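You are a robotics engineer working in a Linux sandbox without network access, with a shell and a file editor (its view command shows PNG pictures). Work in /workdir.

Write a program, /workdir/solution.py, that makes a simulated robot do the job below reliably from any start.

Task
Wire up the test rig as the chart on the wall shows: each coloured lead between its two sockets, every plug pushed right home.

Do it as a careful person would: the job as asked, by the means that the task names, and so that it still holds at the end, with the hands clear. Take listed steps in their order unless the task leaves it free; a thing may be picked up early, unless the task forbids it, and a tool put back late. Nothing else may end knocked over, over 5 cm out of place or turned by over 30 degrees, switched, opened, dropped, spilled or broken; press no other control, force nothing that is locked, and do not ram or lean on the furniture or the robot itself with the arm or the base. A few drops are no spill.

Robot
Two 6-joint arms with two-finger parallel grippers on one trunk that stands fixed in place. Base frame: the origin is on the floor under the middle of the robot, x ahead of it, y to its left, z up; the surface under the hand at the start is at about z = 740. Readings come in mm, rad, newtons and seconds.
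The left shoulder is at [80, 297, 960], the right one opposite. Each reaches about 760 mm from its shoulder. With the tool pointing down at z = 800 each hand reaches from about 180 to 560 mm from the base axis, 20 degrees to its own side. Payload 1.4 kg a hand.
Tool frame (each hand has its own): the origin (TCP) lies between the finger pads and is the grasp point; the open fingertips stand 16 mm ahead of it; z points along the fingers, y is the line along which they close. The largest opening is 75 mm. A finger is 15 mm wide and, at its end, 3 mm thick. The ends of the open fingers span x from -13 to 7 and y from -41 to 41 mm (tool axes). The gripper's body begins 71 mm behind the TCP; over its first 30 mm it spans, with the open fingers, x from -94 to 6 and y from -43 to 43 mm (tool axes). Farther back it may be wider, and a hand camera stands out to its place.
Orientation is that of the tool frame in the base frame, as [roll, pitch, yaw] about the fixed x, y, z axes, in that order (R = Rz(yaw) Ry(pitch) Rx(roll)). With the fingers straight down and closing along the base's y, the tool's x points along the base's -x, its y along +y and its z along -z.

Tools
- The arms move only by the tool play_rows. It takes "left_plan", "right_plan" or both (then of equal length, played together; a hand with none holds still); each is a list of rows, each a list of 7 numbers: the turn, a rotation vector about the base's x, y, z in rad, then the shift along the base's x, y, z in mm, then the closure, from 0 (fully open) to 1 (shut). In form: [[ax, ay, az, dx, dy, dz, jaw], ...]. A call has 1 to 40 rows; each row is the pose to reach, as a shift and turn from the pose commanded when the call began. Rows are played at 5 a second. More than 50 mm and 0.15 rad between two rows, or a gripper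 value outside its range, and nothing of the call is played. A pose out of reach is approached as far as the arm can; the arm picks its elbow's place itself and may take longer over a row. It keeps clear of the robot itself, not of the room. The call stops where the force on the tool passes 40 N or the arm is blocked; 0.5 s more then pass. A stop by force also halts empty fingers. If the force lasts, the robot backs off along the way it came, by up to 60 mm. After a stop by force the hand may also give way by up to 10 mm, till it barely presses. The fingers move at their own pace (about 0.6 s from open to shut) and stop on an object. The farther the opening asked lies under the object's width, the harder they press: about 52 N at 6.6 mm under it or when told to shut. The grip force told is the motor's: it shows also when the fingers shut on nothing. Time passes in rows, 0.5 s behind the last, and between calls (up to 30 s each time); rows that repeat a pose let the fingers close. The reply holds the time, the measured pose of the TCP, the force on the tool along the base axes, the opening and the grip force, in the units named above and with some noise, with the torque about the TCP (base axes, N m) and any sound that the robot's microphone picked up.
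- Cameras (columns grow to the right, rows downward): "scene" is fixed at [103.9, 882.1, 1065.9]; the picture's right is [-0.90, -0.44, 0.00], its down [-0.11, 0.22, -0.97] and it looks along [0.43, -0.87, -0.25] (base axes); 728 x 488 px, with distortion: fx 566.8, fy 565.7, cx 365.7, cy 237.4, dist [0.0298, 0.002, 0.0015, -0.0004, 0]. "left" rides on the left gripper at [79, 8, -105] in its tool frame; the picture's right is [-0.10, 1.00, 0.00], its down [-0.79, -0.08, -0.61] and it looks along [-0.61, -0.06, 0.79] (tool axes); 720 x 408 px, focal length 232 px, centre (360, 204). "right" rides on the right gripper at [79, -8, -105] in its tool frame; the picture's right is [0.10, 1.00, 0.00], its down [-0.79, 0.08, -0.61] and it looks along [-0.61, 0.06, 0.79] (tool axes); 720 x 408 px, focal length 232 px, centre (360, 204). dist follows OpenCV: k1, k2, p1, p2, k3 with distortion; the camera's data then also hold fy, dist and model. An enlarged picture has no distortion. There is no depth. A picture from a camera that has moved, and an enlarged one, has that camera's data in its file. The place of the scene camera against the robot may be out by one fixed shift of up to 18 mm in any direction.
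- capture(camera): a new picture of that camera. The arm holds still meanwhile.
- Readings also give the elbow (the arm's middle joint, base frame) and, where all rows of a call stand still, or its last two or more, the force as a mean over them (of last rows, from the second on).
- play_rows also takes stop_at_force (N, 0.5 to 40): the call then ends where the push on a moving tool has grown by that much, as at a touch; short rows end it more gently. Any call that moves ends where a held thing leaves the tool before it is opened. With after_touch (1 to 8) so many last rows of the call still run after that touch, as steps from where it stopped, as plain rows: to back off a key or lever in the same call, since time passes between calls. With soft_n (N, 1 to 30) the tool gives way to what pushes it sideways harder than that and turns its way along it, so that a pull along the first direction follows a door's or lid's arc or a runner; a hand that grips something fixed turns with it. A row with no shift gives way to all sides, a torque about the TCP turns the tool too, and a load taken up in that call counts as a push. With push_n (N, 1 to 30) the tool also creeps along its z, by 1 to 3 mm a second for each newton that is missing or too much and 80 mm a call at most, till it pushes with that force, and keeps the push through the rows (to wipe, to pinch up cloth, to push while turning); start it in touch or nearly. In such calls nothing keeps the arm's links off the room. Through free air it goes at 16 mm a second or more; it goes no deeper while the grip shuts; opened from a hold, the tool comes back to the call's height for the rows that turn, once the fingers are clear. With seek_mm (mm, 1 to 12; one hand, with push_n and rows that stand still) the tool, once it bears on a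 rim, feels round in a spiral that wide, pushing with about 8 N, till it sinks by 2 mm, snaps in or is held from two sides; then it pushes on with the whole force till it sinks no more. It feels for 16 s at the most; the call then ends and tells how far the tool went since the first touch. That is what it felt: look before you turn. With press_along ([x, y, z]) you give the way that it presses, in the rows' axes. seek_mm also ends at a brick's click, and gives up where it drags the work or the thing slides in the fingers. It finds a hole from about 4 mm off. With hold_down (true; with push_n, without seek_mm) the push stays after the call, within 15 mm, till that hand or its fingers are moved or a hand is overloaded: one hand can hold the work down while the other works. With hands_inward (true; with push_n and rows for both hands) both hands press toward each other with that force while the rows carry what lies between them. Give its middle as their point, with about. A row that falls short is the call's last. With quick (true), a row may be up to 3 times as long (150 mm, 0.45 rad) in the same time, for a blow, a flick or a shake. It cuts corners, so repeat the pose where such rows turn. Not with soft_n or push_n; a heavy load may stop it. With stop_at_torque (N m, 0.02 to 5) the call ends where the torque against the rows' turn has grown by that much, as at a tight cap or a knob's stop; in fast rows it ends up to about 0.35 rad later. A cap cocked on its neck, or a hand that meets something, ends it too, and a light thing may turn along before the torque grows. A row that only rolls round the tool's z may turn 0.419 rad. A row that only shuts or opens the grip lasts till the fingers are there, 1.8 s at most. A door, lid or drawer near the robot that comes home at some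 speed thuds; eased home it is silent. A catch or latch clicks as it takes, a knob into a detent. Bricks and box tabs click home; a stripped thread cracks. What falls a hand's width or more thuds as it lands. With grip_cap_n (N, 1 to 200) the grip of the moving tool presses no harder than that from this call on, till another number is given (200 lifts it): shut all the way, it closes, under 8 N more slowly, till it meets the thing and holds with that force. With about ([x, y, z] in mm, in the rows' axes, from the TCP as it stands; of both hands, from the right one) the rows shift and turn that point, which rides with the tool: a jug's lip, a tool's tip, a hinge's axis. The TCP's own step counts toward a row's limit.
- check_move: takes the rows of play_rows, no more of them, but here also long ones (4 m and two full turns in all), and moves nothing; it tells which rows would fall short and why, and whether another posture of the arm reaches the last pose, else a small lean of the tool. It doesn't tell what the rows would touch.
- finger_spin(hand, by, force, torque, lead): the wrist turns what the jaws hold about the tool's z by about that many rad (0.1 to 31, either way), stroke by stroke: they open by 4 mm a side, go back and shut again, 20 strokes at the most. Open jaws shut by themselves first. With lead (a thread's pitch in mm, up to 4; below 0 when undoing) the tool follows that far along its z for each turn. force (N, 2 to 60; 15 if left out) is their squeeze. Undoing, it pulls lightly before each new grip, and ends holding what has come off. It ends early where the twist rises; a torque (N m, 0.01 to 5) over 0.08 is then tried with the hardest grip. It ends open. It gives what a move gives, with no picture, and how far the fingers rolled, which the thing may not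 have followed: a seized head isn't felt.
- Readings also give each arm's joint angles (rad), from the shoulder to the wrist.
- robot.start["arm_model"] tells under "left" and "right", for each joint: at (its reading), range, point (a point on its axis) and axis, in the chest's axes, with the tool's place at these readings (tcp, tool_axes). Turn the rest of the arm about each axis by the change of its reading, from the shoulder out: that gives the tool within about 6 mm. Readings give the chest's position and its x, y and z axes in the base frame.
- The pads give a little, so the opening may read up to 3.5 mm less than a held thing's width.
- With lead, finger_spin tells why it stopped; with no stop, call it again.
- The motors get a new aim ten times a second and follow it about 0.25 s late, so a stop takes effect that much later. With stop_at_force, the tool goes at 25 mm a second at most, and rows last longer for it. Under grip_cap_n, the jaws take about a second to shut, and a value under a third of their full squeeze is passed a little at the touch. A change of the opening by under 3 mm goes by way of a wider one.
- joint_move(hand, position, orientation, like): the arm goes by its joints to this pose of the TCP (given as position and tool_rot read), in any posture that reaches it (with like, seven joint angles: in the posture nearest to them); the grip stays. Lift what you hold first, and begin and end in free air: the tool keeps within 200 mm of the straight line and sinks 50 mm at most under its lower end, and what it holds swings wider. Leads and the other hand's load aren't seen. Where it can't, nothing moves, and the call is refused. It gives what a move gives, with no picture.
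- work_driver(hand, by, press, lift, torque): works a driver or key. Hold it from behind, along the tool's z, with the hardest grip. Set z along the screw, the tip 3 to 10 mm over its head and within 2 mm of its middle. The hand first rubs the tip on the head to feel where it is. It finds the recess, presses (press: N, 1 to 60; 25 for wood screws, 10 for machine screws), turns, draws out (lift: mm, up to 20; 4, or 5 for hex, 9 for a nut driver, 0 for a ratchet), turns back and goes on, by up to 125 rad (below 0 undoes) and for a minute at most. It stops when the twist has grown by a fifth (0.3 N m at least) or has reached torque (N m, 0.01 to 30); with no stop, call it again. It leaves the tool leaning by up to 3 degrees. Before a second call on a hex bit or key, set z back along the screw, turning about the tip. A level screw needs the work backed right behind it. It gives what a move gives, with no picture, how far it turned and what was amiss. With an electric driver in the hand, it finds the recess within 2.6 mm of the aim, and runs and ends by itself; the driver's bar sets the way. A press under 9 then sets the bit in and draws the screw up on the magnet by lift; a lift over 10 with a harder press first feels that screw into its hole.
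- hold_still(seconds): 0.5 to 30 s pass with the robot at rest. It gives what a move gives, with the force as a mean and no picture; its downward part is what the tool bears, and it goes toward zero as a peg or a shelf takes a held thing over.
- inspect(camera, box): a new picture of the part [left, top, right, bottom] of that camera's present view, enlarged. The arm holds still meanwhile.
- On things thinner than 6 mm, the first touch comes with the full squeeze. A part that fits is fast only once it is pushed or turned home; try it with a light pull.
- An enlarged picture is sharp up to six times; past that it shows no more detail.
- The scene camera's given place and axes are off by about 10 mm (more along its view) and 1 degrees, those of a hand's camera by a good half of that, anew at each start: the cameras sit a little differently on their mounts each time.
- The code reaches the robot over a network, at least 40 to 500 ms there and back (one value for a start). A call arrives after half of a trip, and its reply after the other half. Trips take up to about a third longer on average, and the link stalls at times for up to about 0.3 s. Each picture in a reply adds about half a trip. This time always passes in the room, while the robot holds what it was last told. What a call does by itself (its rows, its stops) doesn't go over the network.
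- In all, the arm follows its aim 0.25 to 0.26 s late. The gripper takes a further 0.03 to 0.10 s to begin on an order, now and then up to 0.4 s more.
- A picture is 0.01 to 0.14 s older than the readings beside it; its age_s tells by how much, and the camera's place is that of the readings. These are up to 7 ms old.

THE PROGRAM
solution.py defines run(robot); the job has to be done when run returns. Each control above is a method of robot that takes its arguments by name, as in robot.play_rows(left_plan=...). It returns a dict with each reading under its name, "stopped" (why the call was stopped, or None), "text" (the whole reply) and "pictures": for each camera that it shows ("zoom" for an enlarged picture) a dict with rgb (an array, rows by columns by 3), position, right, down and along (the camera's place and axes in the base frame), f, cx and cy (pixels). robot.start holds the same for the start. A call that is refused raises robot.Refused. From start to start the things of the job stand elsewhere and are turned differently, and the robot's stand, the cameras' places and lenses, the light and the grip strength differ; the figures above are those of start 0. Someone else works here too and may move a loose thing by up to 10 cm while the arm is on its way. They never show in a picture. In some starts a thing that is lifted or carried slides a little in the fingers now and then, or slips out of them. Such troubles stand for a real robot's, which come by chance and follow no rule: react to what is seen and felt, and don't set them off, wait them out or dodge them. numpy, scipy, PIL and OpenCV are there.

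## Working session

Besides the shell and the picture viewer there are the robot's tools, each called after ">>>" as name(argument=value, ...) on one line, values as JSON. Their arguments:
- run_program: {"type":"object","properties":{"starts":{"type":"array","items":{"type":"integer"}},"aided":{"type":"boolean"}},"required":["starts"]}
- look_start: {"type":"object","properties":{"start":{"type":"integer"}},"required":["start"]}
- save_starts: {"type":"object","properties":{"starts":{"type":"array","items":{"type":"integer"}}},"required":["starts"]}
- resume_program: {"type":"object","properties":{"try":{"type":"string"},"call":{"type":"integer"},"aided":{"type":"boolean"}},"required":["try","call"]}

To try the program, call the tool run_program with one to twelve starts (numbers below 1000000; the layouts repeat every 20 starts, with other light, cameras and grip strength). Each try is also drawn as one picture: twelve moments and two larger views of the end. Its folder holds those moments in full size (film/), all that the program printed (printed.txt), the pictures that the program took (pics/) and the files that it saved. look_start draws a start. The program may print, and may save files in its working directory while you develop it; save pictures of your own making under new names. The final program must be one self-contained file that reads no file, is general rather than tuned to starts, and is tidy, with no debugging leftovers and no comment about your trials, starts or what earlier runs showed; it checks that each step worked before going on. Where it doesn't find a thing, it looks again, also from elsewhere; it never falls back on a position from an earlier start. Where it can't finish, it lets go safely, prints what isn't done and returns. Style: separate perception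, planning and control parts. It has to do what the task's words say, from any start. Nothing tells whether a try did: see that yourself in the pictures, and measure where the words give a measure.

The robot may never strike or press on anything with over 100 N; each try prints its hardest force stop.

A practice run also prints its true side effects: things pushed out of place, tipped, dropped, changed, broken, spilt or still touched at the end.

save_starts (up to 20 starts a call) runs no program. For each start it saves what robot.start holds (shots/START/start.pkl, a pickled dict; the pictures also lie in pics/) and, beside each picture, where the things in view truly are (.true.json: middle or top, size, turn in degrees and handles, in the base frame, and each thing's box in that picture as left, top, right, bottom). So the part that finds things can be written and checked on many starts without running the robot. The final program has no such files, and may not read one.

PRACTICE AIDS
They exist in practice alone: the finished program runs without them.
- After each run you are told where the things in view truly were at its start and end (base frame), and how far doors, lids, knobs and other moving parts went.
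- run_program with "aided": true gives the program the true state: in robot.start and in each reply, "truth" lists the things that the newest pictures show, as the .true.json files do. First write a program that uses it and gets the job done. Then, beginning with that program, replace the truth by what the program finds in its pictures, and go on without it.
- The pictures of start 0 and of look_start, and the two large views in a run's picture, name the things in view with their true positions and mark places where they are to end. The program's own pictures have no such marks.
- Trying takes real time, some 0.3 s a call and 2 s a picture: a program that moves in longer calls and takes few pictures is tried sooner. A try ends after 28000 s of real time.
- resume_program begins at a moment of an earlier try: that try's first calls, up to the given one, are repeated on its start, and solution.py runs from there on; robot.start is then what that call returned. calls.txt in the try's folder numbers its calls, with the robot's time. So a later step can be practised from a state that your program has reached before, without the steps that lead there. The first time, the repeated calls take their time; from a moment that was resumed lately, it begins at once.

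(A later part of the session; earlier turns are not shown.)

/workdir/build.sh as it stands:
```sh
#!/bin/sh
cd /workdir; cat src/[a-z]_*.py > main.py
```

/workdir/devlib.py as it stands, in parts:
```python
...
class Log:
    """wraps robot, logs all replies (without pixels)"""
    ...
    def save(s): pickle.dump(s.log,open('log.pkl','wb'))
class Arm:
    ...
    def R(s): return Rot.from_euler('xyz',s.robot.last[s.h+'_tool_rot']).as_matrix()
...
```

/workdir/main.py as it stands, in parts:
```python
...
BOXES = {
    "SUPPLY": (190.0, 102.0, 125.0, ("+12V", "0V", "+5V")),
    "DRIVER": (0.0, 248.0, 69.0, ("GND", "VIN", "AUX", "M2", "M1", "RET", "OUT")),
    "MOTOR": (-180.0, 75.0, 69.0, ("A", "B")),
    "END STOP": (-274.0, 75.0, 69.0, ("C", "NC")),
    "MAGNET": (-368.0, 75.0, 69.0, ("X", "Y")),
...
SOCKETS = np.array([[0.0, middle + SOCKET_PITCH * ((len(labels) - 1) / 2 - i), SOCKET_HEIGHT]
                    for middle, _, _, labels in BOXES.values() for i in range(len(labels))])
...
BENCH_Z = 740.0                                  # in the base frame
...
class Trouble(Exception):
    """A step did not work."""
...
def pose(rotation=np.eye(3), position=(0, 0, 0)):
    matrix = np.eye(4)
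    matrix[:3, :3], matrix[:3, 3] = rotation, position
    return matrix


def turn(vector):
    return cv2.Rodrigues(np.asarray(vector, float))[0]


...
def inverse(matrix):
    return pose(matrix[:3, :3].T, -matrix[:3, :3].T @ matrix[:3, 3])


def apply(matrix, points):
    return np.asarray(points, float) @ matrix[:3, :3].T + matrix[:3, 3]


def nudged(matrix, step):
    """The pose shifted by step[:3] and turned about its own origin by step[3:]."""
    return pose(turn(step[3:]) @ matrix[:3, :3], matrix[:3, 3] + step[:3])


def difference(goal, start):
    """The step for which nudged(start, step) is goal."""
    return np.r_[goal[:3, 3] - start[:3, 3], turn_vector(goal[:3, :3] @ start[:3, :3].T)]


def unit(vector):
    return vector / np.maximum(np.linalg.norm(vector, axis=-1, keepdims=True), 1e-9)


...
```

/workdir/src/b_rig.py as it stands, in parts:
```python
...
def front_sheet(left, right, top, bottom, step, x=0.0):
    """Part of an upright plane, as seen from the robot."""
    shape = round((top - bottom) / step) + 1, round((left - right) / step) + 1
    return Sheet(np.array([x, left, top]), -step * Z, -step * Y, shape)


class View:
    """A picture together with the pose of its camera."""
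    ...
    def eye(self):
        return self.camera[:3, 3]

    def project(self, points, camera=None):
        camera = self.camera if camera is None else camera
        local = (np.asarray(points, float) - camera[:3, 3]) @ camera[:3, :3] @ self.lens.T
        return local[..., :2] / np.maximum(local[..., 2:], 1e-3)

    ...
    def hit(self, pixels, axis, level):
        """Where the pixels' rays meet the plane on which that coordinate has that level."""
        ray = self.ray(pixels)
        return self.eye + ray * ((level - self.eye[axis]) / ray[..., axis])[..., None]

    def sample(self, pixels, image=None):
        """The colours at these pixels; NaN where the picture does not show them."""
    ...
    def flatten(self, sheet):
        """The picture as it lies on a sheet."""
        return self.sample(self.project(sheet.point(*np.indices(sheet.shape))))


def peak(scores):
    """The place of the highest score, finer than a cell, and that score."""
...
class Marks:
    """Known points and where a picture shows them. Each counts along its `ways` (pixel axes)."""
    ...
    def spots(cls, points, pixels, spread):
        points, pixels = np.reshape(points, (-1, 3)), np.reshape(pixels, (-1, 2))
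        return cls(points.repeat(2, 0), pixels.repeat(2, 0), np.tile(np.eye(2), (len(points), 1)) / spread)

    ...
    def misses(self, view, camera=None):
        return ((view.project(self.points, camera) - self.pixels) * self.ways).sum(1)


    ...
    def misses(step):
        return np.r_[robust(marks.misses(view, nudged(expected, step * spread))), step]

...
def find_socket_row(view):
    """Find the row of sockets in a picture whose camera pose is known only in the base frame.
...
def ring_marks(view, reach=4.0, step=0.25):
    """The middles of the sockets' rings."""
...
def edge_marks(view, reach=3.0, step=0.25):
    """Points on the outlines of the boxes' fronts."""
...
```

View /workdir/v/a.png

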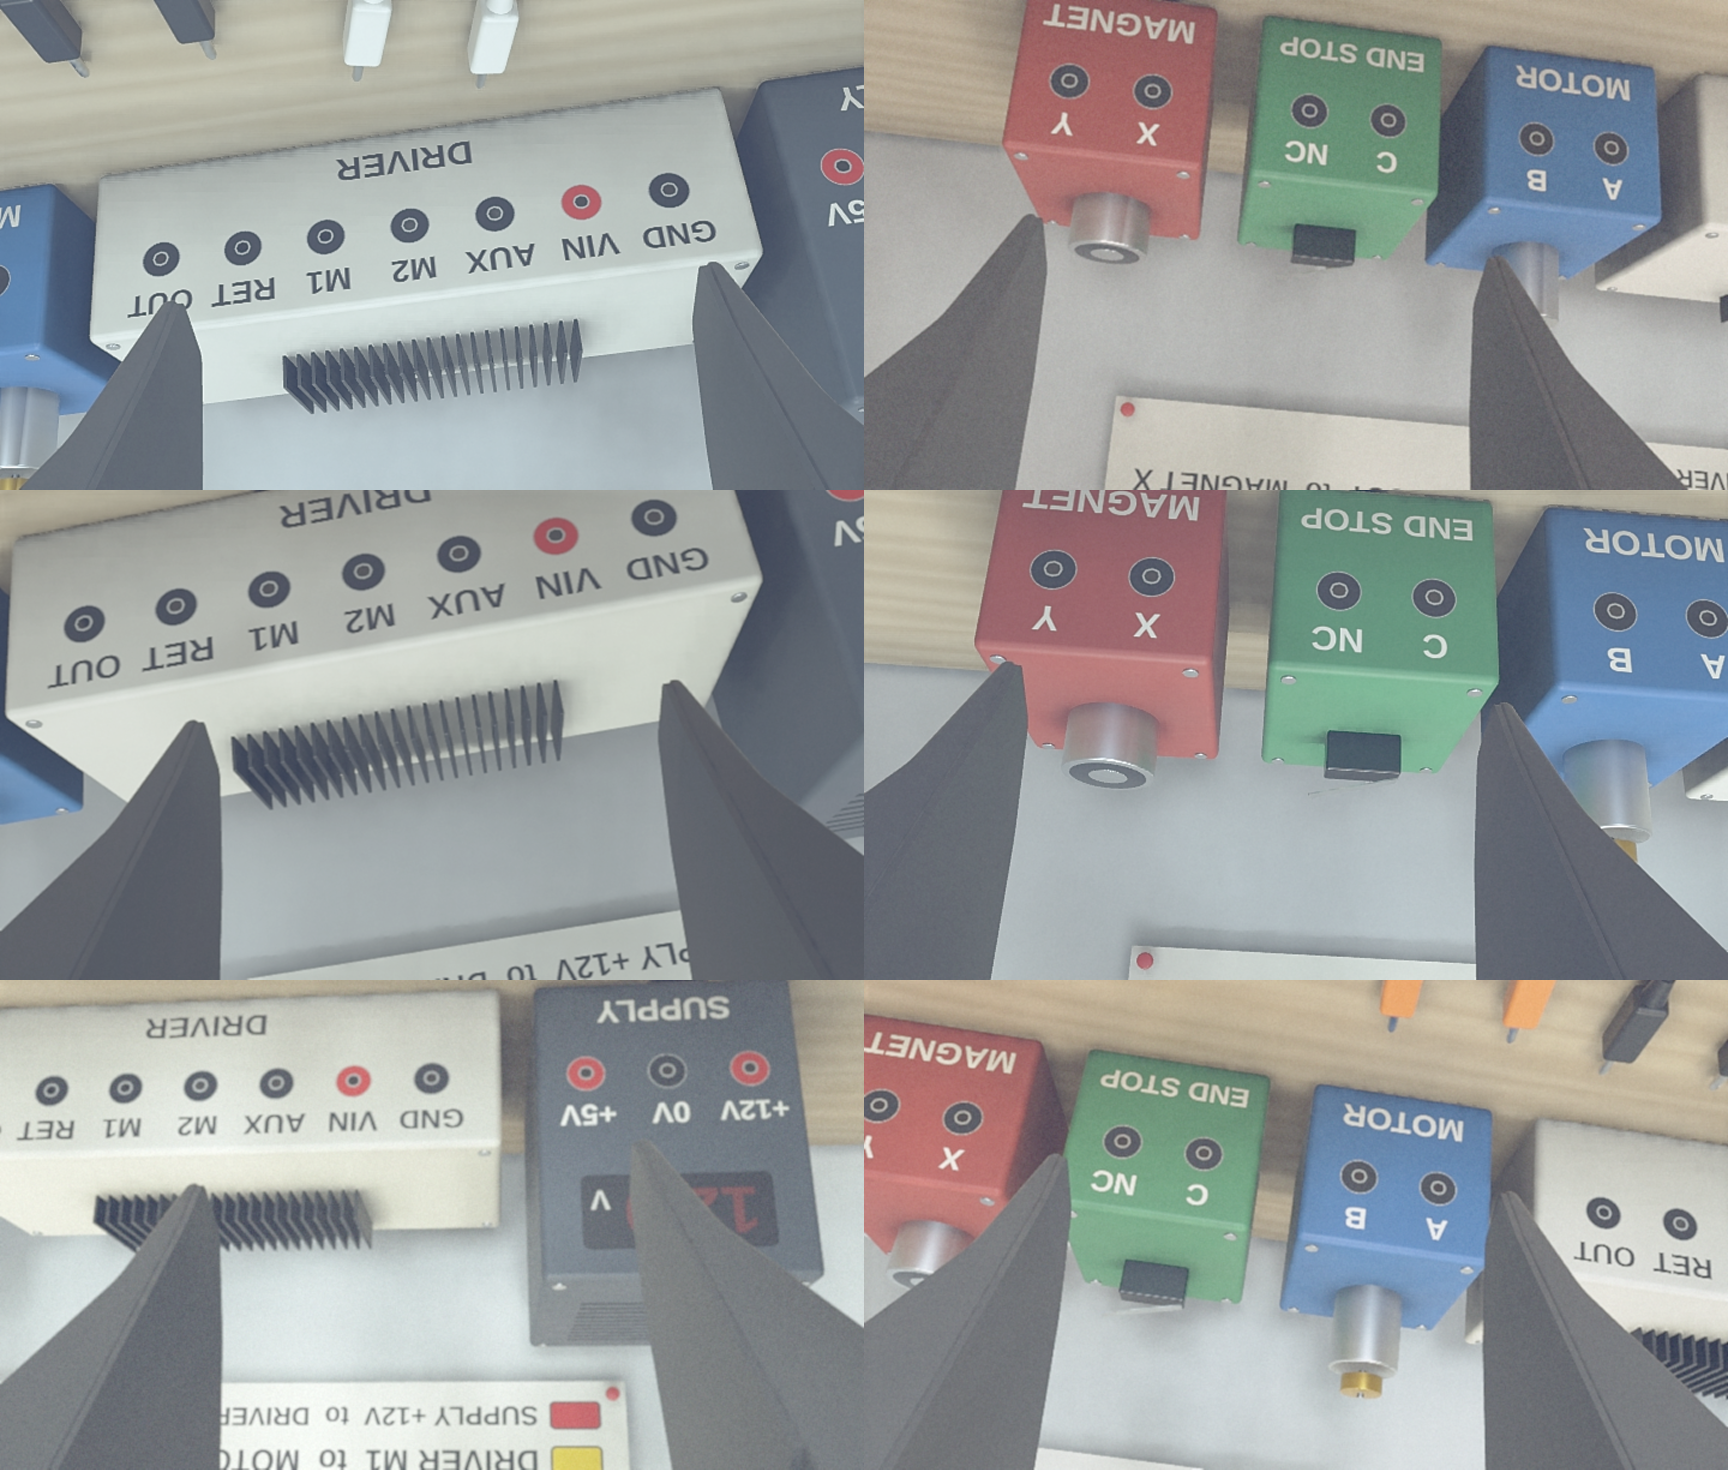

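```bash
cd /workdir; cat >> src/b_rig.py <<'E'
class Panel:
    """The print on the boxes' fronts, remembered in order to find the rig in later pictures."""

    STEP = 0.25

    def __init__(self):
        self.patches = {}                        # (y, z) -> (pixels per mm, half width, half height, picture)

    @staticmethod
    def places():
        """(y, z, half width, half height) of the rings and labels."""
        for _, y, z in SOCKETS:
            yield y, z, 9.0, 9.0
            yield y, z + 17.0, 13.0, 7.5
        for middle, _, _, _ in BOXES.values():
            for shift in (-14.0, 14.0):
                yield middle + shift, 13.0, 14.0, 7.5

    @staticmethod
    def grey(patch):
        return patch @ np.float32([0.3, 0.5, 0.2])

    def learn(self, view):
        """Keep each patch from the picture that shows it best."""
        for y, z, wide, high in self.places():
            patch = view.flatten(front_sheet(y + wide, y - wide, z + high, z - high, self.STEP))
            detail = np.linalg.norm(np.diff(view.project([[0, y, z], [0, y, z + 1]]), axis=0))
            if np.isfinite(patch).all() and detail > self.patches.get((y, z), (0,))[0]:
                self.patches[y, z] = detail, wide, high, self.grey(patch)

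    def marks(self, view, reach):
        """Where the picture shows the patches, searched for within reach of where they should be."""
        points, pixels = [], []
        for (y, z), (learnt, wide, high, patch) in self.patches.items():
            sheet = front_sheet(y + wide + reach, y - wide - reach, z + high + reach, z - high - reach, self.STEP)
            middle = view.project([[0, y, z], [0, y, z + 1]])
            detail = np.linalg.norm(middle[1] - middle[0])
            if np.isnan(view.sample(middle)).any() or not 0.3 < detail < 30:
                continue
            seen = self.grey(view.flatten(sheet))
            blind = np.isnan(seen)
            seen[blind] = np.nanmean(seen)
            soft = 0.3 / self.STEP
            seen = cv2.GaussianBlur(seen, (0, 0), np.hypot(soft, 0.7 / learnt / self.STEP))
            known = cv2.GaussianBlur(patch, (0, 0), np.hypot(soft, 0.7 / detail / self.STEP))
            place, score = peak(cv2.matchTemplate(seen, known, cv2.TM_CCOEFF_NORMED))
            row, column = np.rint(place).astype(int)
            if score > 0.88 and blind[row:row + patch.shape[0], column:column + patch.shape[1]].mean() < 0.03:
                points.append([0, y, z])
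                pixels.append(view.project(sheet.point(*(place + (np.array(patch.shape) - 1) / 2))))
        return Marks.spots(points, pixels, 0.25 * np.sqrt(view.lens[0, 0] / 232))


E
cat > src/c_hand.py <<'E'
# ----------------------------------------------------------------------------------------------
# Perception: where a hand really is
# ----------------------------------------------------------------------------------------------

FULL_OPENING = 75.0
FINGERTIP = np.array([7.0, 1.5, 16.0])           # a fingertip's rear corner; y counts from the pad
FINGER_PARTS = [                                 # convex parts of a finger; y counts from the pad
    [(7, 0, 16), (7, 3, 16), (-7, 0, 16), (-7, 3, 16), (7, 12, -22), (7, 0, -22), (-40, 0, -22), (-40, 7, -22)],
    [(7, 9, -10), (7, 0, -10), (-28, 0, -10), (7, 0, -66), (7, 30, -66), (-60, 0, -45), (-40, 32, -50),
     (-94, 0, -66), (-94, 30, -66)],
]
PALM = [(x, y, z) for x in (-94, 12) for y in (-50, 50) for z in (-66, -95)]


def finger_parts(opening):
    """The convex parts of both fingers, in the tool frame."""
    return [(np.array(part, float) + Y * opening / 2) * [1, side, 1] for side in (-1, 1) for part in FINGER_PARTS]


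def cover(view, parts, margin):
    """The pixels that these convex parts cover, widened by a margin in pixels."""
    mask = np.zeros(view.hidden.shape, np.uint8)
    for part in parts:
        cv2.fillConvexPoly(mask, cv2.convexHull(np.clip(view.project(part), -2e4, 2e4).astype(np.int32)), 1)
    size = 2 * round(margin) + 1
    return cv2.dilate(mask, np.ones((size, size))) > 0


def fingertip_marks(views):
    """The tips of the open fingers, from pictures before different backgrounds (tool frame)."""
    view = views[0]
    tips = (FINGERTIP + Y * FULL_OPENING / 2) * [[1, -1, 1], [1, 1, 1]]
    expected = view.project(tips)
    across = unit(expected[1] - expected[0])
    upward = np.array([across[1], -across[0]])
    scale = np.linalg.norm(expected[1] - expected[0]) / np.linalg.norm(tips[1] - tips[0])
    light = np.max([cv2.GaussianBlur(v.rgb.max(2), (0, 0), 0.7) for v in views], axis=0)
    dark = (light < (np.percentile(light, 6) + np.percentile(light, 70)) / 2).astype(np.uint8)
    dark = cv2.morphologyEx(dark, cv2.MORPH_OPEN, cv2.getStructuringElement(cv2.MORPH_ELLIPSE, (7, 7)))
    count, labels, stats, middles = cv2.connectedComponentsWithStats(dark)
    fingers = [i for i in range(1, count) if labels[-1].tolist().count(i) > 10 * scale]
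    if len(fingers) != 2:
        return None
    found = []
    for i in sorted(fingers, key=lambda i: middles[i, 0]):
        pixels = np.argwhere(labels == i)[:, ::-1]
        height = pixels @ upward
        top = pixels[height > height.max() - 1.2 * scale]
        if np.ptp(top @ across) > 5.5 * scale:
            return None
        found.append(across * (top @ across).mean() + upward * height.max())
    if abs(unit(found[1] - found[0]) @ upward) > 0.04:
        return None
    return Marks.spots(tips, found, 0.7)


class Chain:
    """An arm's kinematics as its readings tell them, in the base frame."""

    JOINTS = [0, 1, 3, 4, 5, 6]

    def __init__(self, start, side):
        model = start["arm_model"][side]
        self.home, self.limits, points, axes = (np.array(model[key], float)[self.JOINTS]
                                                for key in ("at", "range", "point", "axis"))
        self.points, self.axes = points + start["chest position"], unit(axes)
        self.tool = pose(Rotation.from_matrix(np.transpose(model["tool_axes"])).as_matrix(),
                         np.add(model["tcp"], start["chest position"]))

    def forward(self, joints):
        """The tool's pose and its Jacobian."""
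        moved, axes, points = np.eye(4), [], []
        for point, axis, angle in zip(self.points, self.axes, joints - self.home):
            axes.append(moved[:3, :3] @ axis)
            points.append(apply(moved, point))
            rotation = turn(axis * angle)
            moved = moved @ pose(rotation, point - rotation @ point)
        tool = moved @ self.tool
        return tool, np.c_[np.cross(axes, tool[:3, 3] - points), axes].T

    def solve(self, goal, joints):
        """The joint angles near these that reach the goal, or None."""
        joints = np.array(joints, float)
        for _ in range(40):
            tool, jacobian = self.forward(joints)
            step = np.linalg.lstsq(jacobian, difference(goal, tool), rcond=None)[0]
            size = np.abs(step).max()
            joints += step * min(1.0, 0.3 / max(size, 1e-9))
            if size < 1e-5:
                return joints
        return None

    def slack(self, joints):
        """The least distance of a joint from its limits."""
        return min((joints - self.limits[:, 0]).min(), (self.limits[:, 1] - joints).min())


class Calibration:
    """A running estimate of how an arm's readings relate to the rig (an iterated Kalman filter).

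    Its state: the rig's place in the base frame (x, y, z, yaw), the camera's error on its mount,
    the joints' zero errors, and their play, which changes whenever they move.
    """

    RIG, MOUNT, ZERO, PLAY = slice(0, 4), slice(4, 10), slice(10, 16), slice(16, 22)
    PLAY_SPREAD = np.radians([0.1, 0.1, 0.1, 0.15, 0.2, 0.2])
    SPREAD = np.r_[100, 200, 4, 0.1, 12, 12, 12, 0.012, 0.012, 0.012, 0.01, 0.015, 0.025, 0.04, 0.04, 0.04, PLAY_SPREAD]

    def __init__(self, chain, mount):
        self.chain, self.given_mount = chain, mount
        self.state = np.r_[540.0, 150.0, BENCH_Z, np.zeros(19)]
        self.covariance = np.diag(self.SPREAD ** 2)
        self.joints = chain.home

    def rig(self, state=None):
        x, y, z, yaw = (self.state if state is None else state)[self.RIG]
        return pose(turn(Z * yaw), (x, y, z))

    def mount(self, state=None):
        return nudged(self.given_mount, (self.state if state is None else state)[self.MOUNT])

    def tool(self, joints, state=None):
        state = self.state if state is None else state
        return inverse(self.rig(state)) @ self.chain.forward(joints + state[self.ZERO] + state[self.PLAY])[0]

    def camera(self, joints, state=None):
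        return self.tool(joints, state) @ self.mount(state)

    def joints_for(self, tool, near):
        """The readings at which the tool really has this pose, or None."""
        error = self.state[self.ZERO] + self.state[self.PLAY]
        joints = self.chain.solve(self.rig() @ tool, near + error)
        return None if joints is None else joints - error

    def moved_to(self, joints):
        kept = np.ones(len(self.state))
        kept[self.PLAY] = np.exp(-np.abs(joints - self.joints).max() / 0.5)
        self.state = self.state * kept
        self.covariance = self.covariance * np.outer(kept, kept) + np.diag((1 - kept ** 2) * self.SPREAD ** 2)
        self.joints = joints

    def fitted(self, misses):
        """State and covariance once the measurement misses(state) has been taken in."""
        root = np.linalg.cholesky(self.covariance)
        step = np.zeros(len(self.state))
        for _ in range(6):
            now = misses(self.state + root @ step)
            slopes = np.array([misses(self.state + root @ (step + 1e-4 * way)) - now
                               for way in np.eye(len(step))]).T * 1e4
            for scale in (30.0, 10.0, 4.0, 2.0, 2.0, 2.0):
                change = np.zeros(len(step)) if scale == 30.0 else change
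                weights = 1 / (1 + ((now + slopes @ change) / scale) ** 2) if scale < 30 else np.ones(len(now))
                normal = (slopes.T * weights) @ slopes + np.eye(len(step))
                change = np.linalg.solve(normal, -(slopes.T * weights) @ now - step)
            step += change
            if np.abs(slopes @ change).max() < 0.3:
                break
        return self.state + root @ step, root @ np.linalg.inv(normal) @ root.T

    def take_fingertips(self, view, marks):
        self.state, self.covariance = self.fitted(lambda state: marks.misses(view, self.mount(state)))

    def take_rig(self, view, marks, keep=True):
        """Take in what a picture shows of the rig, and put its camera right."""
        state, covariance = self.fitted(lambda state: marks.misses(view, self.camera(self.joints, state)))
        view.camera = self.camera(self.joints, state)
        if keep:
            self.state, self.covariance = state, covariance


E
cat > src/f_arm.py <<'E'
# ----------------------------------------------------------------------------------------------
# Control: one arm
# ----------------------------------------------------------------------------------------------

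FINGERS_DOWN = np.diag([-1.0, 1.0, -1.0])


def hand_pose(position, yaw, tilt):
    """A tool pose whose fingers point down, tilted forward and then turned about the vertical."""
    return pose(turn(Z * yaw) @ turn(-Y * tilt) @ FINGERS_DOWN, position)


def given_camera(picture):
    axes = np.transpose([picture["right"], picture["down"], picture["along"]])
    return pose(Rotation.from_matrix(axes).as_matrix(), picture["position"])


class Friction:
    """How far each joint's command has to lead for the joint to move: bias + band * direction."""

    def __init__(self):
        self.state = np.c_[np.zeros(6), np.radians([0.4, 1.2, 1.2, 0.9, 0.7, 0.9])]
        self.covariance = np.tile(np.diag(np.radians([0.5, 0.3]) ** 2), (6, 1, 1))

    def lead(self, direction):
        return self.state[:, 0] + self.state[:, 1] * direction

    def forget(self, bias, band):
        self.covariance[:, 0, 0] += bias ** 2
        self.covariance[:, 1, 1] += band ** 2

    def learn(self, direction, lead):
        for j in np.flatnonzero(np.abs(direction) == 1):
            seen = np.array([1.0, direction[j]])
            gain = self.covariance[j] @ seen / (seen @ self.covariance[j] @ seen + np.radians(0.07) ** 2)
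            self.state[j] += gain * (lead[j] - self.state[j] @ seen)
            self.covariance[j] -= np.outer(gain, seen @ self.covariance[j])
        self.state[:, 1] = np.clip(self.state[:, 1], 0.002, 0.06)


class Arm:
    """Moves a hand to poses in the rig frame, and takes its pictures."""

    STIFFNESS = np.array([80.0, 80.0, 80.0, 10.0, 10.0, 10.0]) * 1000      # N mm per rad

    def __init__(self, robot, side):
        self.robot, self.side = robot, side
        self.chain = Chain(robot.start, side)
        self.friction = Friction()
        self.command = self.read(robot.start)
        self.jaw = 0.0
        self.given_mount = inverse(self.command) @ given_camera(robot.start["pictures"][side])
        self.calibration = Calibration(self.chain, self.given_mount)

    def read(self, reply):
        """Take in a reply's readings; returns the tool's pose as read."""
        def reading(name):
            return np.array(reply[f"{self.side}_{name}"], float)

        tool = pose(Rotation.from_euler("xyz", reading("tool_rot")).as_matrix(), reading("position"))
        self.joints = self.refine(tool, reading("joint angles")[Chain.JOINTS])
        self.opening, self.force = float(reading("grip_width")), reading("contact_force")
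        return tool

    def refine(self, tool, joints):
        """The joint angles that belong to a read pose, which is finer than their own readings."""
        exact = self.chain.solve(tool, joints)
        return joints if exact is None or np.abs(exact - joints).max() > 0.1 else exact

    @property
    def tool(self):
        return self.calibration.tool(self.joints)

    def snap(self, box=None):
        """A picture from the hand's camera, placed as well as the calibration can tell."""
        if box is None:
            picture = self.robot.capture(camera=self.side)["pictures"][self.side]
        else:
            picture = self.robot.inspect(camera=self.side, box=[int(round(v)) for v in box])["pictures"]["zoom"]
        self.joints = self.refine(given_camera(picture) @ inverse(self.given_mount), self.joints)
        self.calibration.moved_to(self.joints)
        view = View(picture, self.calibration.mount())
        view.hidden = cover(view, finger_parts(self.opening) + [PALM], picture["f"] / 100)
        view.camera = self.calibration.camera(self.joints)
        return view

    def path(self, goals, pace):
        """Joint angles, one set a row, along straight lines through the goals; it ends gently."""
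        stops = [self.tool] + list(goals)
        steps = [difference(b, a) for a, b in zip(stops, stops[1:])]
        lengths = np.cumsum([0] + [max(np.linalg.norm(s[:3]), 330 * np.linalg.norm(s[3:]), 1e-3) for s in steps])
        left, places = 0.0, []
        while left < lengths[-1]:
            places.append(lengths[-1] - left)
            left += min(pace, 2.0 + left)
        path, joints = [], self.joints
        for place in places[::-1]:
            i = min(np.searchsorted(lengths, place), len(steps)) - 1
            goal = nudged(stops[i], steps[i] * (place - lengths[i]) / (lengths[i + 1] - lengths[i]))
            joints = self.calibration.joints_for(goal, joints)
            if joints is None or self.chain.slack(joints) < 0.0:
                raise Trouble(f"the {self.side} arm does not reach {goal[:3, 3].round()}")
            path.append(joints)
        return path

    def play(self, aims, jaws, **options):
        """Send the joints' aims as rows. Returns why the arm stopped, or None."""
        poses, last = [], self.command
        for aim, jaw in zip(aims, jaws):
            goal = self.chain.forward(aim)[0]
            step = difference(goal, last)
            parts = int(max(np.linalg.norm(step[:3]) / 49, np.linalg.norm(step[3:]) / 0.147)) + 1
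            poses += [(nudged(last, step * (k + 1) / parts), jaw) for k in range(parts)]
            last = goal
        for first in range(0, len(poses), 40):
            batch = poses[first:first + 40]
            rows = [[*np.roll(difference(goal, self.command), 3).tolist(), float(jaw)] for goal, jaw in batch]
            reply = self.robot.play_rows(**{f"{self.side}_plan": rows}, **options)
            self.command, self.jaw = batch[-1]
            tool = self.read(reply)
            if reply["stopped"]:
                self.command = tool
                self.friction.forget(0.03, 0.0)
                return reply["stopped"]
        return None

    def aim(self):
        return self.refine(self.command, self.joints)

    def move(self, *goals, pace=30.0, opening=None, free=True, **options):
        """Go through the goals, leading each joint by what its friction needs."""
        path = self.path(goals, pace)
        direction, before, aims = np.zeros(6), self.joints, []
        for joints in path:
            turning = np.abs(joints - before) > 2e-4
            direction = np.where(turning, np.sign(joints - before), direction)
            before = np.where(turning, joints, before)
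            aims.append(joints + self.friction.lead(direction))
        aims.append(aims[-1])
        travel = np.abs(path[-1] - self.joints).max()
        jaw = self.jaw if opening is None else 1 - opening / FULL_OPENING
        stopped = self.play(aims, [jaw] * len(aims), **options)
        self.friction.forget(0.0005 + 0.008 * min(travel, 0.5), 0.0005)
        if free and not stopped:
            self.friction.learn(direction, self.aim() - self.joints)
        return stopped

    def grip(self, opening, rows=2, **options):
        aim = self.joints + self.friction.lead(0)
        return self.play([aim] * rows, [1 - opening / FULL_OPENING] * rows, **options)


E
cat > src/g_job.py <<'E'
# ----------------------------------------------------------------------------------------------
# Control: the job
# ----------------------------------------------------------------------------------------------

TILT = np.radians(36.0)
TIP_BOX = (240, 130, 480, 266)


def locate(arm, view, panel):
    """Put a picture's camera right by the print on the rig. Returns how many patches were found."""
    marks = panel.marks(view, 9.0)
    if len(marks.points) < 6:
        return 0
    arm.calibration.take_rig(view, marks, keep=False)
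    marks = panel.marks(view, 2.0)
    if len(marks.points) < 6:
        return 0
    arm.calibration.take_rig(view, marks)
    return len(marks.points) // 2


def locate_by_shape(arm, view, panel):
    for keep in (False, True):
        marks = ring_marks(view) + edge_marks(view)
        arm.calibration.take_rig(view, marks, keep)


def survey(arm, panel):
    """Calibrate the hand's camera on its fingers and the arm on the rig."""
    calibration = arm.calibration
    side = 1 if arm.side == "left" else -1

    def base(x, y, z, yaw, tilt):
        return inverse(calibration.rig()) @ hand_pose((x, y, z), np.radians(yaw), np.radians(tilt))

    tips = []
    for goal in (base(300, 280 * side, 950, 0, 0), base(400, 240 * side, 930, 0, 55), base(330, 200 * side, 930, 0, -5)):
        arm.move(goal, pace=45)
        view = arm.snap(TIP_BOX)
        view.camera, view.hidden[:] = calibration.given_mount, False
        tips.append(view)
        marks = fingertip_marks(tips) if len(tips) > 1 else None
        if marks:
            calibration.take_fingertips(view, marks)
            break
    else:
        raise Trouble("no fingertips")
    arm.move(base(370, 40 + 170 * side, 890, 0, 32), pace=45)
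    view = arm.snap()
    view.camera = calibration.rig() @ view.camera
    marks = find_socket_row(view)
    calibration.state[1] = np.median(view.hit(marks.pixels, 0, calibration.state[0])[:, 1] - marks.points[:, 1])
    calibration.take_rig(view, marks, keep=False)
    locate_by_shape(arm, view, panel)
    panel.learn(view)
    for y, z, yaw, tilt in ((170, 110, 0, 36), (-10, 75, 0, 36)) if side > 0 else ((-170, 110, 0, 36), (-340, 75, 0, 36)):
        arm.move(hand_pose((-90, y, z), np.radians(yaw), np.radians(tilt)))
        view = arm.snap()
        locate_by_shape(arm, view, panel)
        panel.learn(view)


E
./build.sh; cat > solution.py <<'E'
import sys; sys.path.insert(0,'/workdir')
from devlib import Log
from main import *
np.set_printoptions(precision=2,suppress=True,linewidth=200)
import time,pickle
def run(robot):
    robot=Log(robot)
    try:
        L=Arm(robot,'left');R=Arm(robot,'right');panel=Panel()
        survey(L,panel);L.move(hand_pose((-200,250,200),0,.3));survey(R,panel);R.move(hand_pose((-200,-450,200),0,.3))
        for a in (L,R): print(a.calibration.state[:7],np.degrees(a.calibration.state[7:]),np.degrees(a.friction.state.T))
        rng=np.random.default_rng(1);rec=[]
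        for y in (200,30,-100):
            goal=hand_pose((-60,y,70),0,TILT)
            for k in range(8):
                if k in(3,6): goal=nudged(goal,np.r_[rng.normal(0,3,3),0,0,0])
                L.move(goal);e=difference(L.tool,goal);t=time.time()
                v=L.snap();c0=v.camera;T0=L.tool;t=time.time();n=locate(L,v,panel);d=difference(L.tool,T0)
                print(y,k,'ctl',e[:3],np.degrees(e[3:]),'vis',n,d[:3],np.degrees(d[3:]),round(time.time()-t,2),np.degrees(L.friction.state[:,1]))
                rec.append((L.joints,v.camera,L.aim()))
                cv2.imwrite(f'm{y}.png',np.where(v.hidden[...,None],v.rgb*[1,1,2],v.rgb)[...,::-1])
        pickle.dump((rec,L.calibration),open('rec.pkl','wb'))
    finally: robot.save()
E
```

```text
(no output)
```

>>> run_program(starts=[0,2])

```text
start 0: the program ran to its end; ended at 88 s after 70 calls; force stops 0; side effects: none; picture: runs/005_start0/film.png
truly, at the start (base frame, mm): green test lead middle [389.0, 486.0, 742.0]; green test plug middle [492.0, 441.0, 746.0], turned -125.0 degrees; green test plug middle [468.0, 406.0, 746.0], turned -125.0 degrees; red test lead middle [312.0, 343.0, 742.0]; red test plug middle [424.0, 336.0, 746.0], turned -104.0 degrees; red test plug middle [413.0, 295.0, 746.0], turned -104.0 degrees; white test lead middle [384.0, 242.0, 742.0]; white test plug middle [495.0, 261.0, 746.0], turned -91.0 degrees; white test plug middle [494.0, 219.0, 746.0], turned -91.0 degrees; black test lead middle [372.0, 113.0, 742.0]; black test plug middle [472.0, 161.0, 746.0], turned -72.0 degrees; black test plug middle [485.0, 121.0, 746.0], turned -72.0 degrees; orange test lead middle [302.0, 56.0, 742.0]; orange test plug middle [408.0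, 92.0, 746.0], turned -77.0 degrees; orange test plug middle [413.0, 55.0, 746.0], turned -82.0 degrees; yellow test lead middle [330.0, -2.0, 742.0]
truly, at the end (base frame, mm): green test lead middle [389.0, 486.0, 742.0]; green test plug middle [492.0, 441.0, 746.0], turned -125.0 degrees; green test plug middle [468.0, 406.0, 746.0], turned -125.0 degrees; red test lead middle [312.0, 343.0, 742.0]; red test plug middle [424.0, 336.0, 746.0], turned -104.0 degrees; red test plug middle [413.0, 295.0, 746.0], turned -104.0 degrees; white test lead middle [384.0, 242.0, 742.0]; white test plug middle [495.0, 261.0, 746.0], turned -91.0 degrees; white test plug middle [494.0, 219.0, 746.0], turned -91.0 degrees; black test lead middle [372.0, 113.0, 742.0]; black test plug middle [472.0, 161.0, 746.0], turned -72.0 degrees; black test plug middle [485.0, 121.0, 746.0], turned -72.0 degrees; orange test lead middle [302.0, 56.0, 742.0]; orange test plug middle [408.0, 92.0, 746.0], turned -77.0 degrees; orange test plug middle [413.0, 55.0, 746.0], turned -82.0 degrees; yellow test lead middle [330.0, -2.0, 742.0]
1]
200 5 ctl [-1.01 -0.16 -1.31] [ 0.02  0.16 -0.03] vis 19 [ 0.25 -0.46  0.26] [-0.14  0.   -0.01] 0.14 [0.41 0.8  1.06 0.83 0.61 0.69]
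200 6 ctl [-1.   -1.89 -4.73] [-0.08  0.55  0.02] vis 19 [-0.55  0.06 -0.74] [0.01 0.12 0.15] 0.15 [0.46 1.01 1.03 0.79 0.67 0.73]
200 7 ctl [ 0.8  -0.46 -3.33] [0.06 0.26 0.21] vis 19 [-0.17 -0.22 -0.34] [-0.04  0.08  0.03] 0.12 [0.5  1.16 0.97 0.74 0.75 0.79]
30 0 ctl [-3.44 -0.86 -2.4 ] [-0.02  0.64 -0.28] vis 29 [ 0.05  1.45 -0.14] [0.02 0.04 0.01] 0.17 [0.49 1.16 0.98 0.72 0.76 0.79]
30 1 ctl [-0.18 -0.35 -0.7 ] [ 0.12 -0.12  0.23] vis 29 [0.01 0.2  0.01] [ 0.03 -0.04  0.08] 0.17 [0.47 1.15 0.98 0.61 0.73 0.77]
30 2 ctl [1.9  0.99 0.61] [-0.13 -0.38 -0.07] vis 29 [ 0.18 -1.56  0.01] [ 0.04 -0.06 -0.17] 0.21 [0.38 1.15 0.97 0.72 0.64 0.71]
30 3 ctl [ 2.12 -0.82 -0.78] [-0.2  -0.1  -0.05] vis 29 [-0.31 -0.36 -0.4 ] [0.04 0.03 0.06] 0.18 [0.38 1.3  1.12 0.75 0.6  0.72]
30 4 ctl [ 1.04  2.24 -0.51] [ 0.17 -0.15  0.25] vis 29 [-0.28 -0.8  -0.4 ] [-0.14  0.08 -0.04] 0.16 [0.33 1.35 1.13 0.67 0.56 0.7 ]
30 5 ctl [ 0.81 -1.65  0.23] [-0.21 -0.11 -0.13] vis 29 [0.2  2.31 0.19] [0.23 0.03 0.36] 0.2 [0.29 1.36 1.16 0.65 0.51 0.67]
30 6 ctl [-3.06  0.67 -2.35] [0.08 0.71 0.12] vis 29 [-0.05  0.44 -0.14] [-0.06  0.05  0.07] 0.19 [0.3  1.38 1.16 0.51 0.53 0.68]
30 7 ctl [-2.5   1.13 -1.66] [0.1  0.63 0.13] vis 29 [0.37 0.12 0.62] [-0.05 -0.03 -0.07] 0.26 [0.32 1.36 1.16 0.65 0.54 0.68]
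-100 0 ctl [ 3.45 -0.8   3.89] [-0.32 -0.47 -0.22] vis 25 [-0.08  0.46 -1.71] [ 0.18  0.19 -0.04] 0.17 [0.32 1.37 1.09 0.64 0.57 0.71]
-100 1 ctl [-1.52  0.49 -1.47] [ 0.08  0.21 -0.06] vis 25 [ 0.3  -0.14  0.02] [ 0.02 -0.07  0.03] 0.18 [0.32 1.37 0.99 0.62 0.57 0.71]
-100 2 ctl [ 0.2   1.36 -1.48] [0.   0.03 0.13] vis 25 [-0.74 -0.8  -0.23] [ 0.04  0.06 -0.14] 0.19 [0.26 1.35 1.03 0.56 0.56 0.72]
-100 3 ctl [-0.44  0.43 -0.48] [ 0.14  0.21 -0.06] vis 24 [ 0.15  0.96 -0.52] [0.04 0.02 0.18] 0.18 [0.27 1.38 1.06 0.61 0.56 0.73]
-100 4 ctl [-2.3  -0.42 -1.97] [0.05 0.36 0.03] vis 23 [ 0.06  0.23 -0.2 ] [0.07 0.   0.05] 0.26 [0.24 1.4  1.01 0.63 0.57 0.69]
-100 5 ctl [-1.84  0.81 -2.54] [0.17 0.47 0.05] vis 23 [-0.03 -0.76  0.48] [-0.12 -0.06 -0.05] 0.19 [0.23 1.34 1.04 0.67 0.57 0.72]
-100 6 ctl [-0.34 -0.14  0.27] [-0.18 -0.33  0.09] vis 24 [-0.52 -1.    0.15] [-0.04 -0.03 -0.19] 0.24 [0.24 1.39 1.16 0.55 0.58 0.75]
-100 7 ctl [ 0.56 -0.74  1.75] [-0.19 -0.53  0.  ] vis 24 [-0.1  -0.64  0.06] [-0.04 -0.03 -0.04] 0.17 [0.26 1.46 1.23 0.76 0.55 0.76]

start 2: the program ran to its end; ended at 92 s after 70 calls; force stops 0; side effects: none; picture: runs/005_start2/film.png
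truly, at the start (base frame, mm): green test lead middle [310.0, 387.0, 742.0]; green test plug middle [421.0, 398.0, 746.0], turned -95.0 degrees; green test plug middle [417.0, 357.0, 746.0], turned -95.0 degrees; red test lead middle [324.0, 272.0, 744.0]; red test plug middle [429.0, 315.0, 746.0], turned -80.0 degrees; red test plug middle [434.0, 271.0, 746.0], turned -77.0 degrees; white test lead middle [381.0, 234.0, 742.0]; white test plug middle [494.0, 225.0, 746.0], turned -102.0 degrees; white test plug middle [480.0, 186.0, 746.0], turned -108.0 degrees; black test lead middle [347.0, 117.0, 742.0]; black test plug middle [457.0, 136.0, 746.0], turned -91.0 degrees; black test plug middle [456.0, 94.0, 746.0], turned -91.0 degrees; orange test lead middle [309.0, 33.0, 742.0]; orange test plug middle [421.0, 27.0, 746.0], turned -104.0 degrees; orange test plug middle [411.0, -14.0, 746.0], turned -104.0 degrees; yellow test lead middle [303.0, -62.0, 742.0]
truly, at the end (base frame, mm): green test lead middle [310.0, 387.0, 742.0]; red test lead middle [324.0, 272.0, 744.0]; red test plug middle [434.0, 271.0, 746.0], turned -77.0 degrees; white test lead middle [381.0, 234.0, 742.0]; white test plug middle [494.0, 225.0, 746.0], turned -102.0 degrees; white test plug middle [480.0, 186.0, 746.0], turned -108.0 degrees; black test lead middle [347.0, 117.0, 742.0]; black test plug middle [457.0, 136.0, 746.0], turned -91.0 degrees; black test plug middle [456.0, 94.0, 746.0], turned -91.0 degrees; orange test lead middle [309.0, 33.0, 742.0]; orange test plug middle [421.0, 27.0, 746.0], turned -104.0 degrees; orange test plug middle [411.0, -14.0, 746.0], turned -104.0 degrees; yellow test lead middle [303.0, -62.0, 742.0]; yellow test plug middle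 [415.0, -55.0, 746.0], turned -97.0 degrees; yellow test plug middle [410.0, -97.0, 746.0], turned -97.0 degrees; blue test lead middle [376.0, -113.0, 742.0]
[-0.32  0.02  0.03] [0.09 0.02 0.02] vis 21 [ 0.43 -0.77  0.36] [-0.11 -0.03 -0.1 ] 0.14 [0.57 0.86 0.95 1.06 0.65 0.64]
200 6 ctl [ 2.54 -1.26 -1.31] [ 0.08  0.1  -0.32] vis 21 [ 0.    0.46 -0.31] [ 0.1  -0.05  0.11] 0.11 [0.63 1.02 1.08 1.04 0.66 0.61]
200 7 ctl [-2.61 -0.18 -4.91] [-0.28  0.61  0.19] vis 21 [-0.47 -0.06 -0.68] [0.09 0.07 0.  ] 0.14 [0.61 1.14 1.02 1.08 0.66 0.57]
30 0 ctl [-0.35 -2.49  0.29] [-0.06 -0.   -0.47] vis 28 [0.2  0.94 0.19] [-0.09  0.   -0.06] 0.18 [0.58 1.14 1.02 1.08 0.66 0.57]
30 1 ctl [-0.73  1.14 -1.83] [-0.05  0.2  -0.05] vis 27 [-0.08 -1.43  0.25] [-0.05 -0.01 -0.19] 0.19 [0.58 1.13 0.96 1.09 0.68 0.58]
30 2 ctl [-0.61 -0.54 -0.16] [0.17 0.07 0.1 ] vis 28 [-0.3   1.45 -1.07] [0.06 0.12 0.16] 0.17 [0.55 1.12 0.96 1.08 0.65 0.56]
30 3 ctl [ 1.06  1.39 -2.04] [0.17 0.2  0.45] vis 28 [-0.6  -1.84 -0.45] [-0.01  0.05 -0.3 ] 0.18 [0.51 1.25 1.03 1.08 0.75 0.64]
30 4 ctl [-0.95  0.87 -2.44] [-0.12  0.24  0.07] vis 28 [ 0.1  -0.08 -0.06] [ 0.09 -0.01  0.11] 0.19 [0.47 1.31 0.99 0.97 0.71 0.64]
30 5 ctl [-1.21 -1.09 -2.15] [ 0.14  0.24 -0.14] vis 28 [ 0.26  1.18 -0.16] [-0.07 -0.05  0.31] 0.18 [0.4  1.36 0.99 1.   0.67 0.65]
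30 6 ctl [ 1.67  1.09 -1.14] [-0.25 -0.11  0.28] vis 28 [-0.38 -1.37 -0.06] [ 0.05  0.02 -0.27] 0.19 [0.33 1.43 0.94 1.08 0.62 0.67]
30 7 ctl [-0.   -1.08 -0.81] [ 0.03  0.03 -0.06] vis 28 [0.29 0.6  0.15] [-0.05 -0.07  0.16] 0.16 [0.28 1.46 0.96 1.1  0.6  0.67]
-100 0 ctl [0.32 1.63 0.54] [-0.24  0.17  0.18] vis 28 [ 0.14  0.6  -1.05] [0.11 0.1  0.07] 0.18 [0.3  1.49 0.96 1.09 0.62 0.67]
-100 1 ctl [0.47 0.93 0.71] [-0.25 -0.2   0.11] vis 27 [-0.76  0.4  -1.5 ] [0.09 0.25 0.01] 0.18 [0.32 1.41 0.87 0.97 0.63 0.67]
-100 2 ctl [-0.64  0.37 -0.44] [ 0.03 -0.07  0.02] vis 27 [-0.01  0.06 -0.25] [-0.01  0.02  0.05] 0.24 [0.31 1.39 0.94 1.03 0.62 0.67]
-100 3 ctl [ 0.82 -0.82  0.86] [-0.06 -0.12 -0.  ] vis 27 [ 0.12 -0.1   0.21] [ 0.02 -0.04 -0.01] 0.16 [0.3  1.39 1.   1.05 0.61 0.66]
-100 4 ctl [1.11 0.05 1.  ] [-0.14 -0.06  0.15] vis 27 [-0.25 -0.51  0.07] [ 0.02 -0.01 -0.14] 0.22 [0.27 1.39 1.05 1.08 0.6  0.64]
-100 5 ctl [ 0.39 -1.32  1.01] [-0.03 -0.06 -0.04] vis 27 [ 0.18  0.27 -0.13] [ 0.   -0.01  0.09] 0.21 [0.23 1.4  1.11 1.13 0.58 0.63]
-100 6 ctl [ 2.47 -0.97  0.4 ] [-0.11 -0.3   0.09] vis 26 [-0.3  -1.52  1.27] [-0.13 -0.2  -0.28] 0.16 [0.22 1.3  0.97 1.1  0.61 0.64]
-100 7 ctl [-0.28 -0.07  0.58] [ 0.04  0.03 -0.04] vis 27 [-0.6  -0.62 -0.93] [ 0.01  0.04 -0.15] 0.17 [0.23 1.27 0.98 1.05 0.6  0.64]
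```

```bash
cd /workdir; ls; ls src runs; wc -l src/*; cat build.sh; cat solution.py
```

```text
__pycache__
an1.py
an2.py
an3.py
build.sh
data.py
devlib.py
fit1.py
kin.py
main.py
mont.py
pics
poses.pkl
runs
shots
solution.py
src
start0
t1.py
t2.py
t3.py
v
runs:
002_start0
003_start0
004_start1
004_start10
004_start12
004_start17
004_start18
004_start2
004_start3
004_start4
004_start5
004_start9
005_start0
005_start2

src:
a_base.py
b_rig.py
c_hand.py
f_arm.py
g_job.py
   87 src/a_base.py
  263 src/b_rig.py
  170 src/c_hand.py
  152 src/f_arm.py
   62 src/g_job.py
  734 total
#!/bin/sh
cd /workdir; cat src/[a-z]_*.py > main.py
import sys; sys.path.insert(0,'/workdir')
from devlib import Log
from main import *
np.set_printoptions(precision=2,suppress=True,linewidth=200)
import time,pickle
def run(robot):
    robot=Log(robot)
    try:
        L=Arm(robot,'left');R=Arm(robot,'right');panel=Panel()
        survey(L,panel);L.move(hand_pose((-200,250,200),0,.3));survey(R,panel);R.move(hand_pose((-200,-450,200),0,.3))
        for a in (L,R): print(a.calibration.state[:7],np.degrees(a.calibration.state[7:]),np.degrees(a.friction.state.T))
        rng=np.random.default_rng(1);rec=[]
        for y in (200,30,-100):
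            goal=hand_pose((-60,y,70),0,TILT)
            for k in range(8):
                if k in(3,6): goal=nudged(goal,np.r_[rng.normal(0,3,3),0,0,0])
                L.move(goal);e=difference(L.tool,goal);t=time.time()
                v=L.snap();c0=v.camera;T0=L.tool;t=time.time();n=locate(L,v,panel);d=difference(L.tool,T0)
                print(y,k,'ctl',e[:3],np.degrees(e[3:]),'vis',n,d[:3],np.degrees(d[3:]),round(time.time()-t,2),np.degrees(L.friction.state[:,1]))
                rec.append((L.joints,v.camera,L.aim()))
                cv2.imwrite(f'm{y}.png',np.where(v.hidden[...,None],v.rgb*[1,1,2],v.rgb)[...,::-1])
        pickle.dump((rec,L.calibration),open('rec.pkl','wb'))
    finally: robot.save()
```

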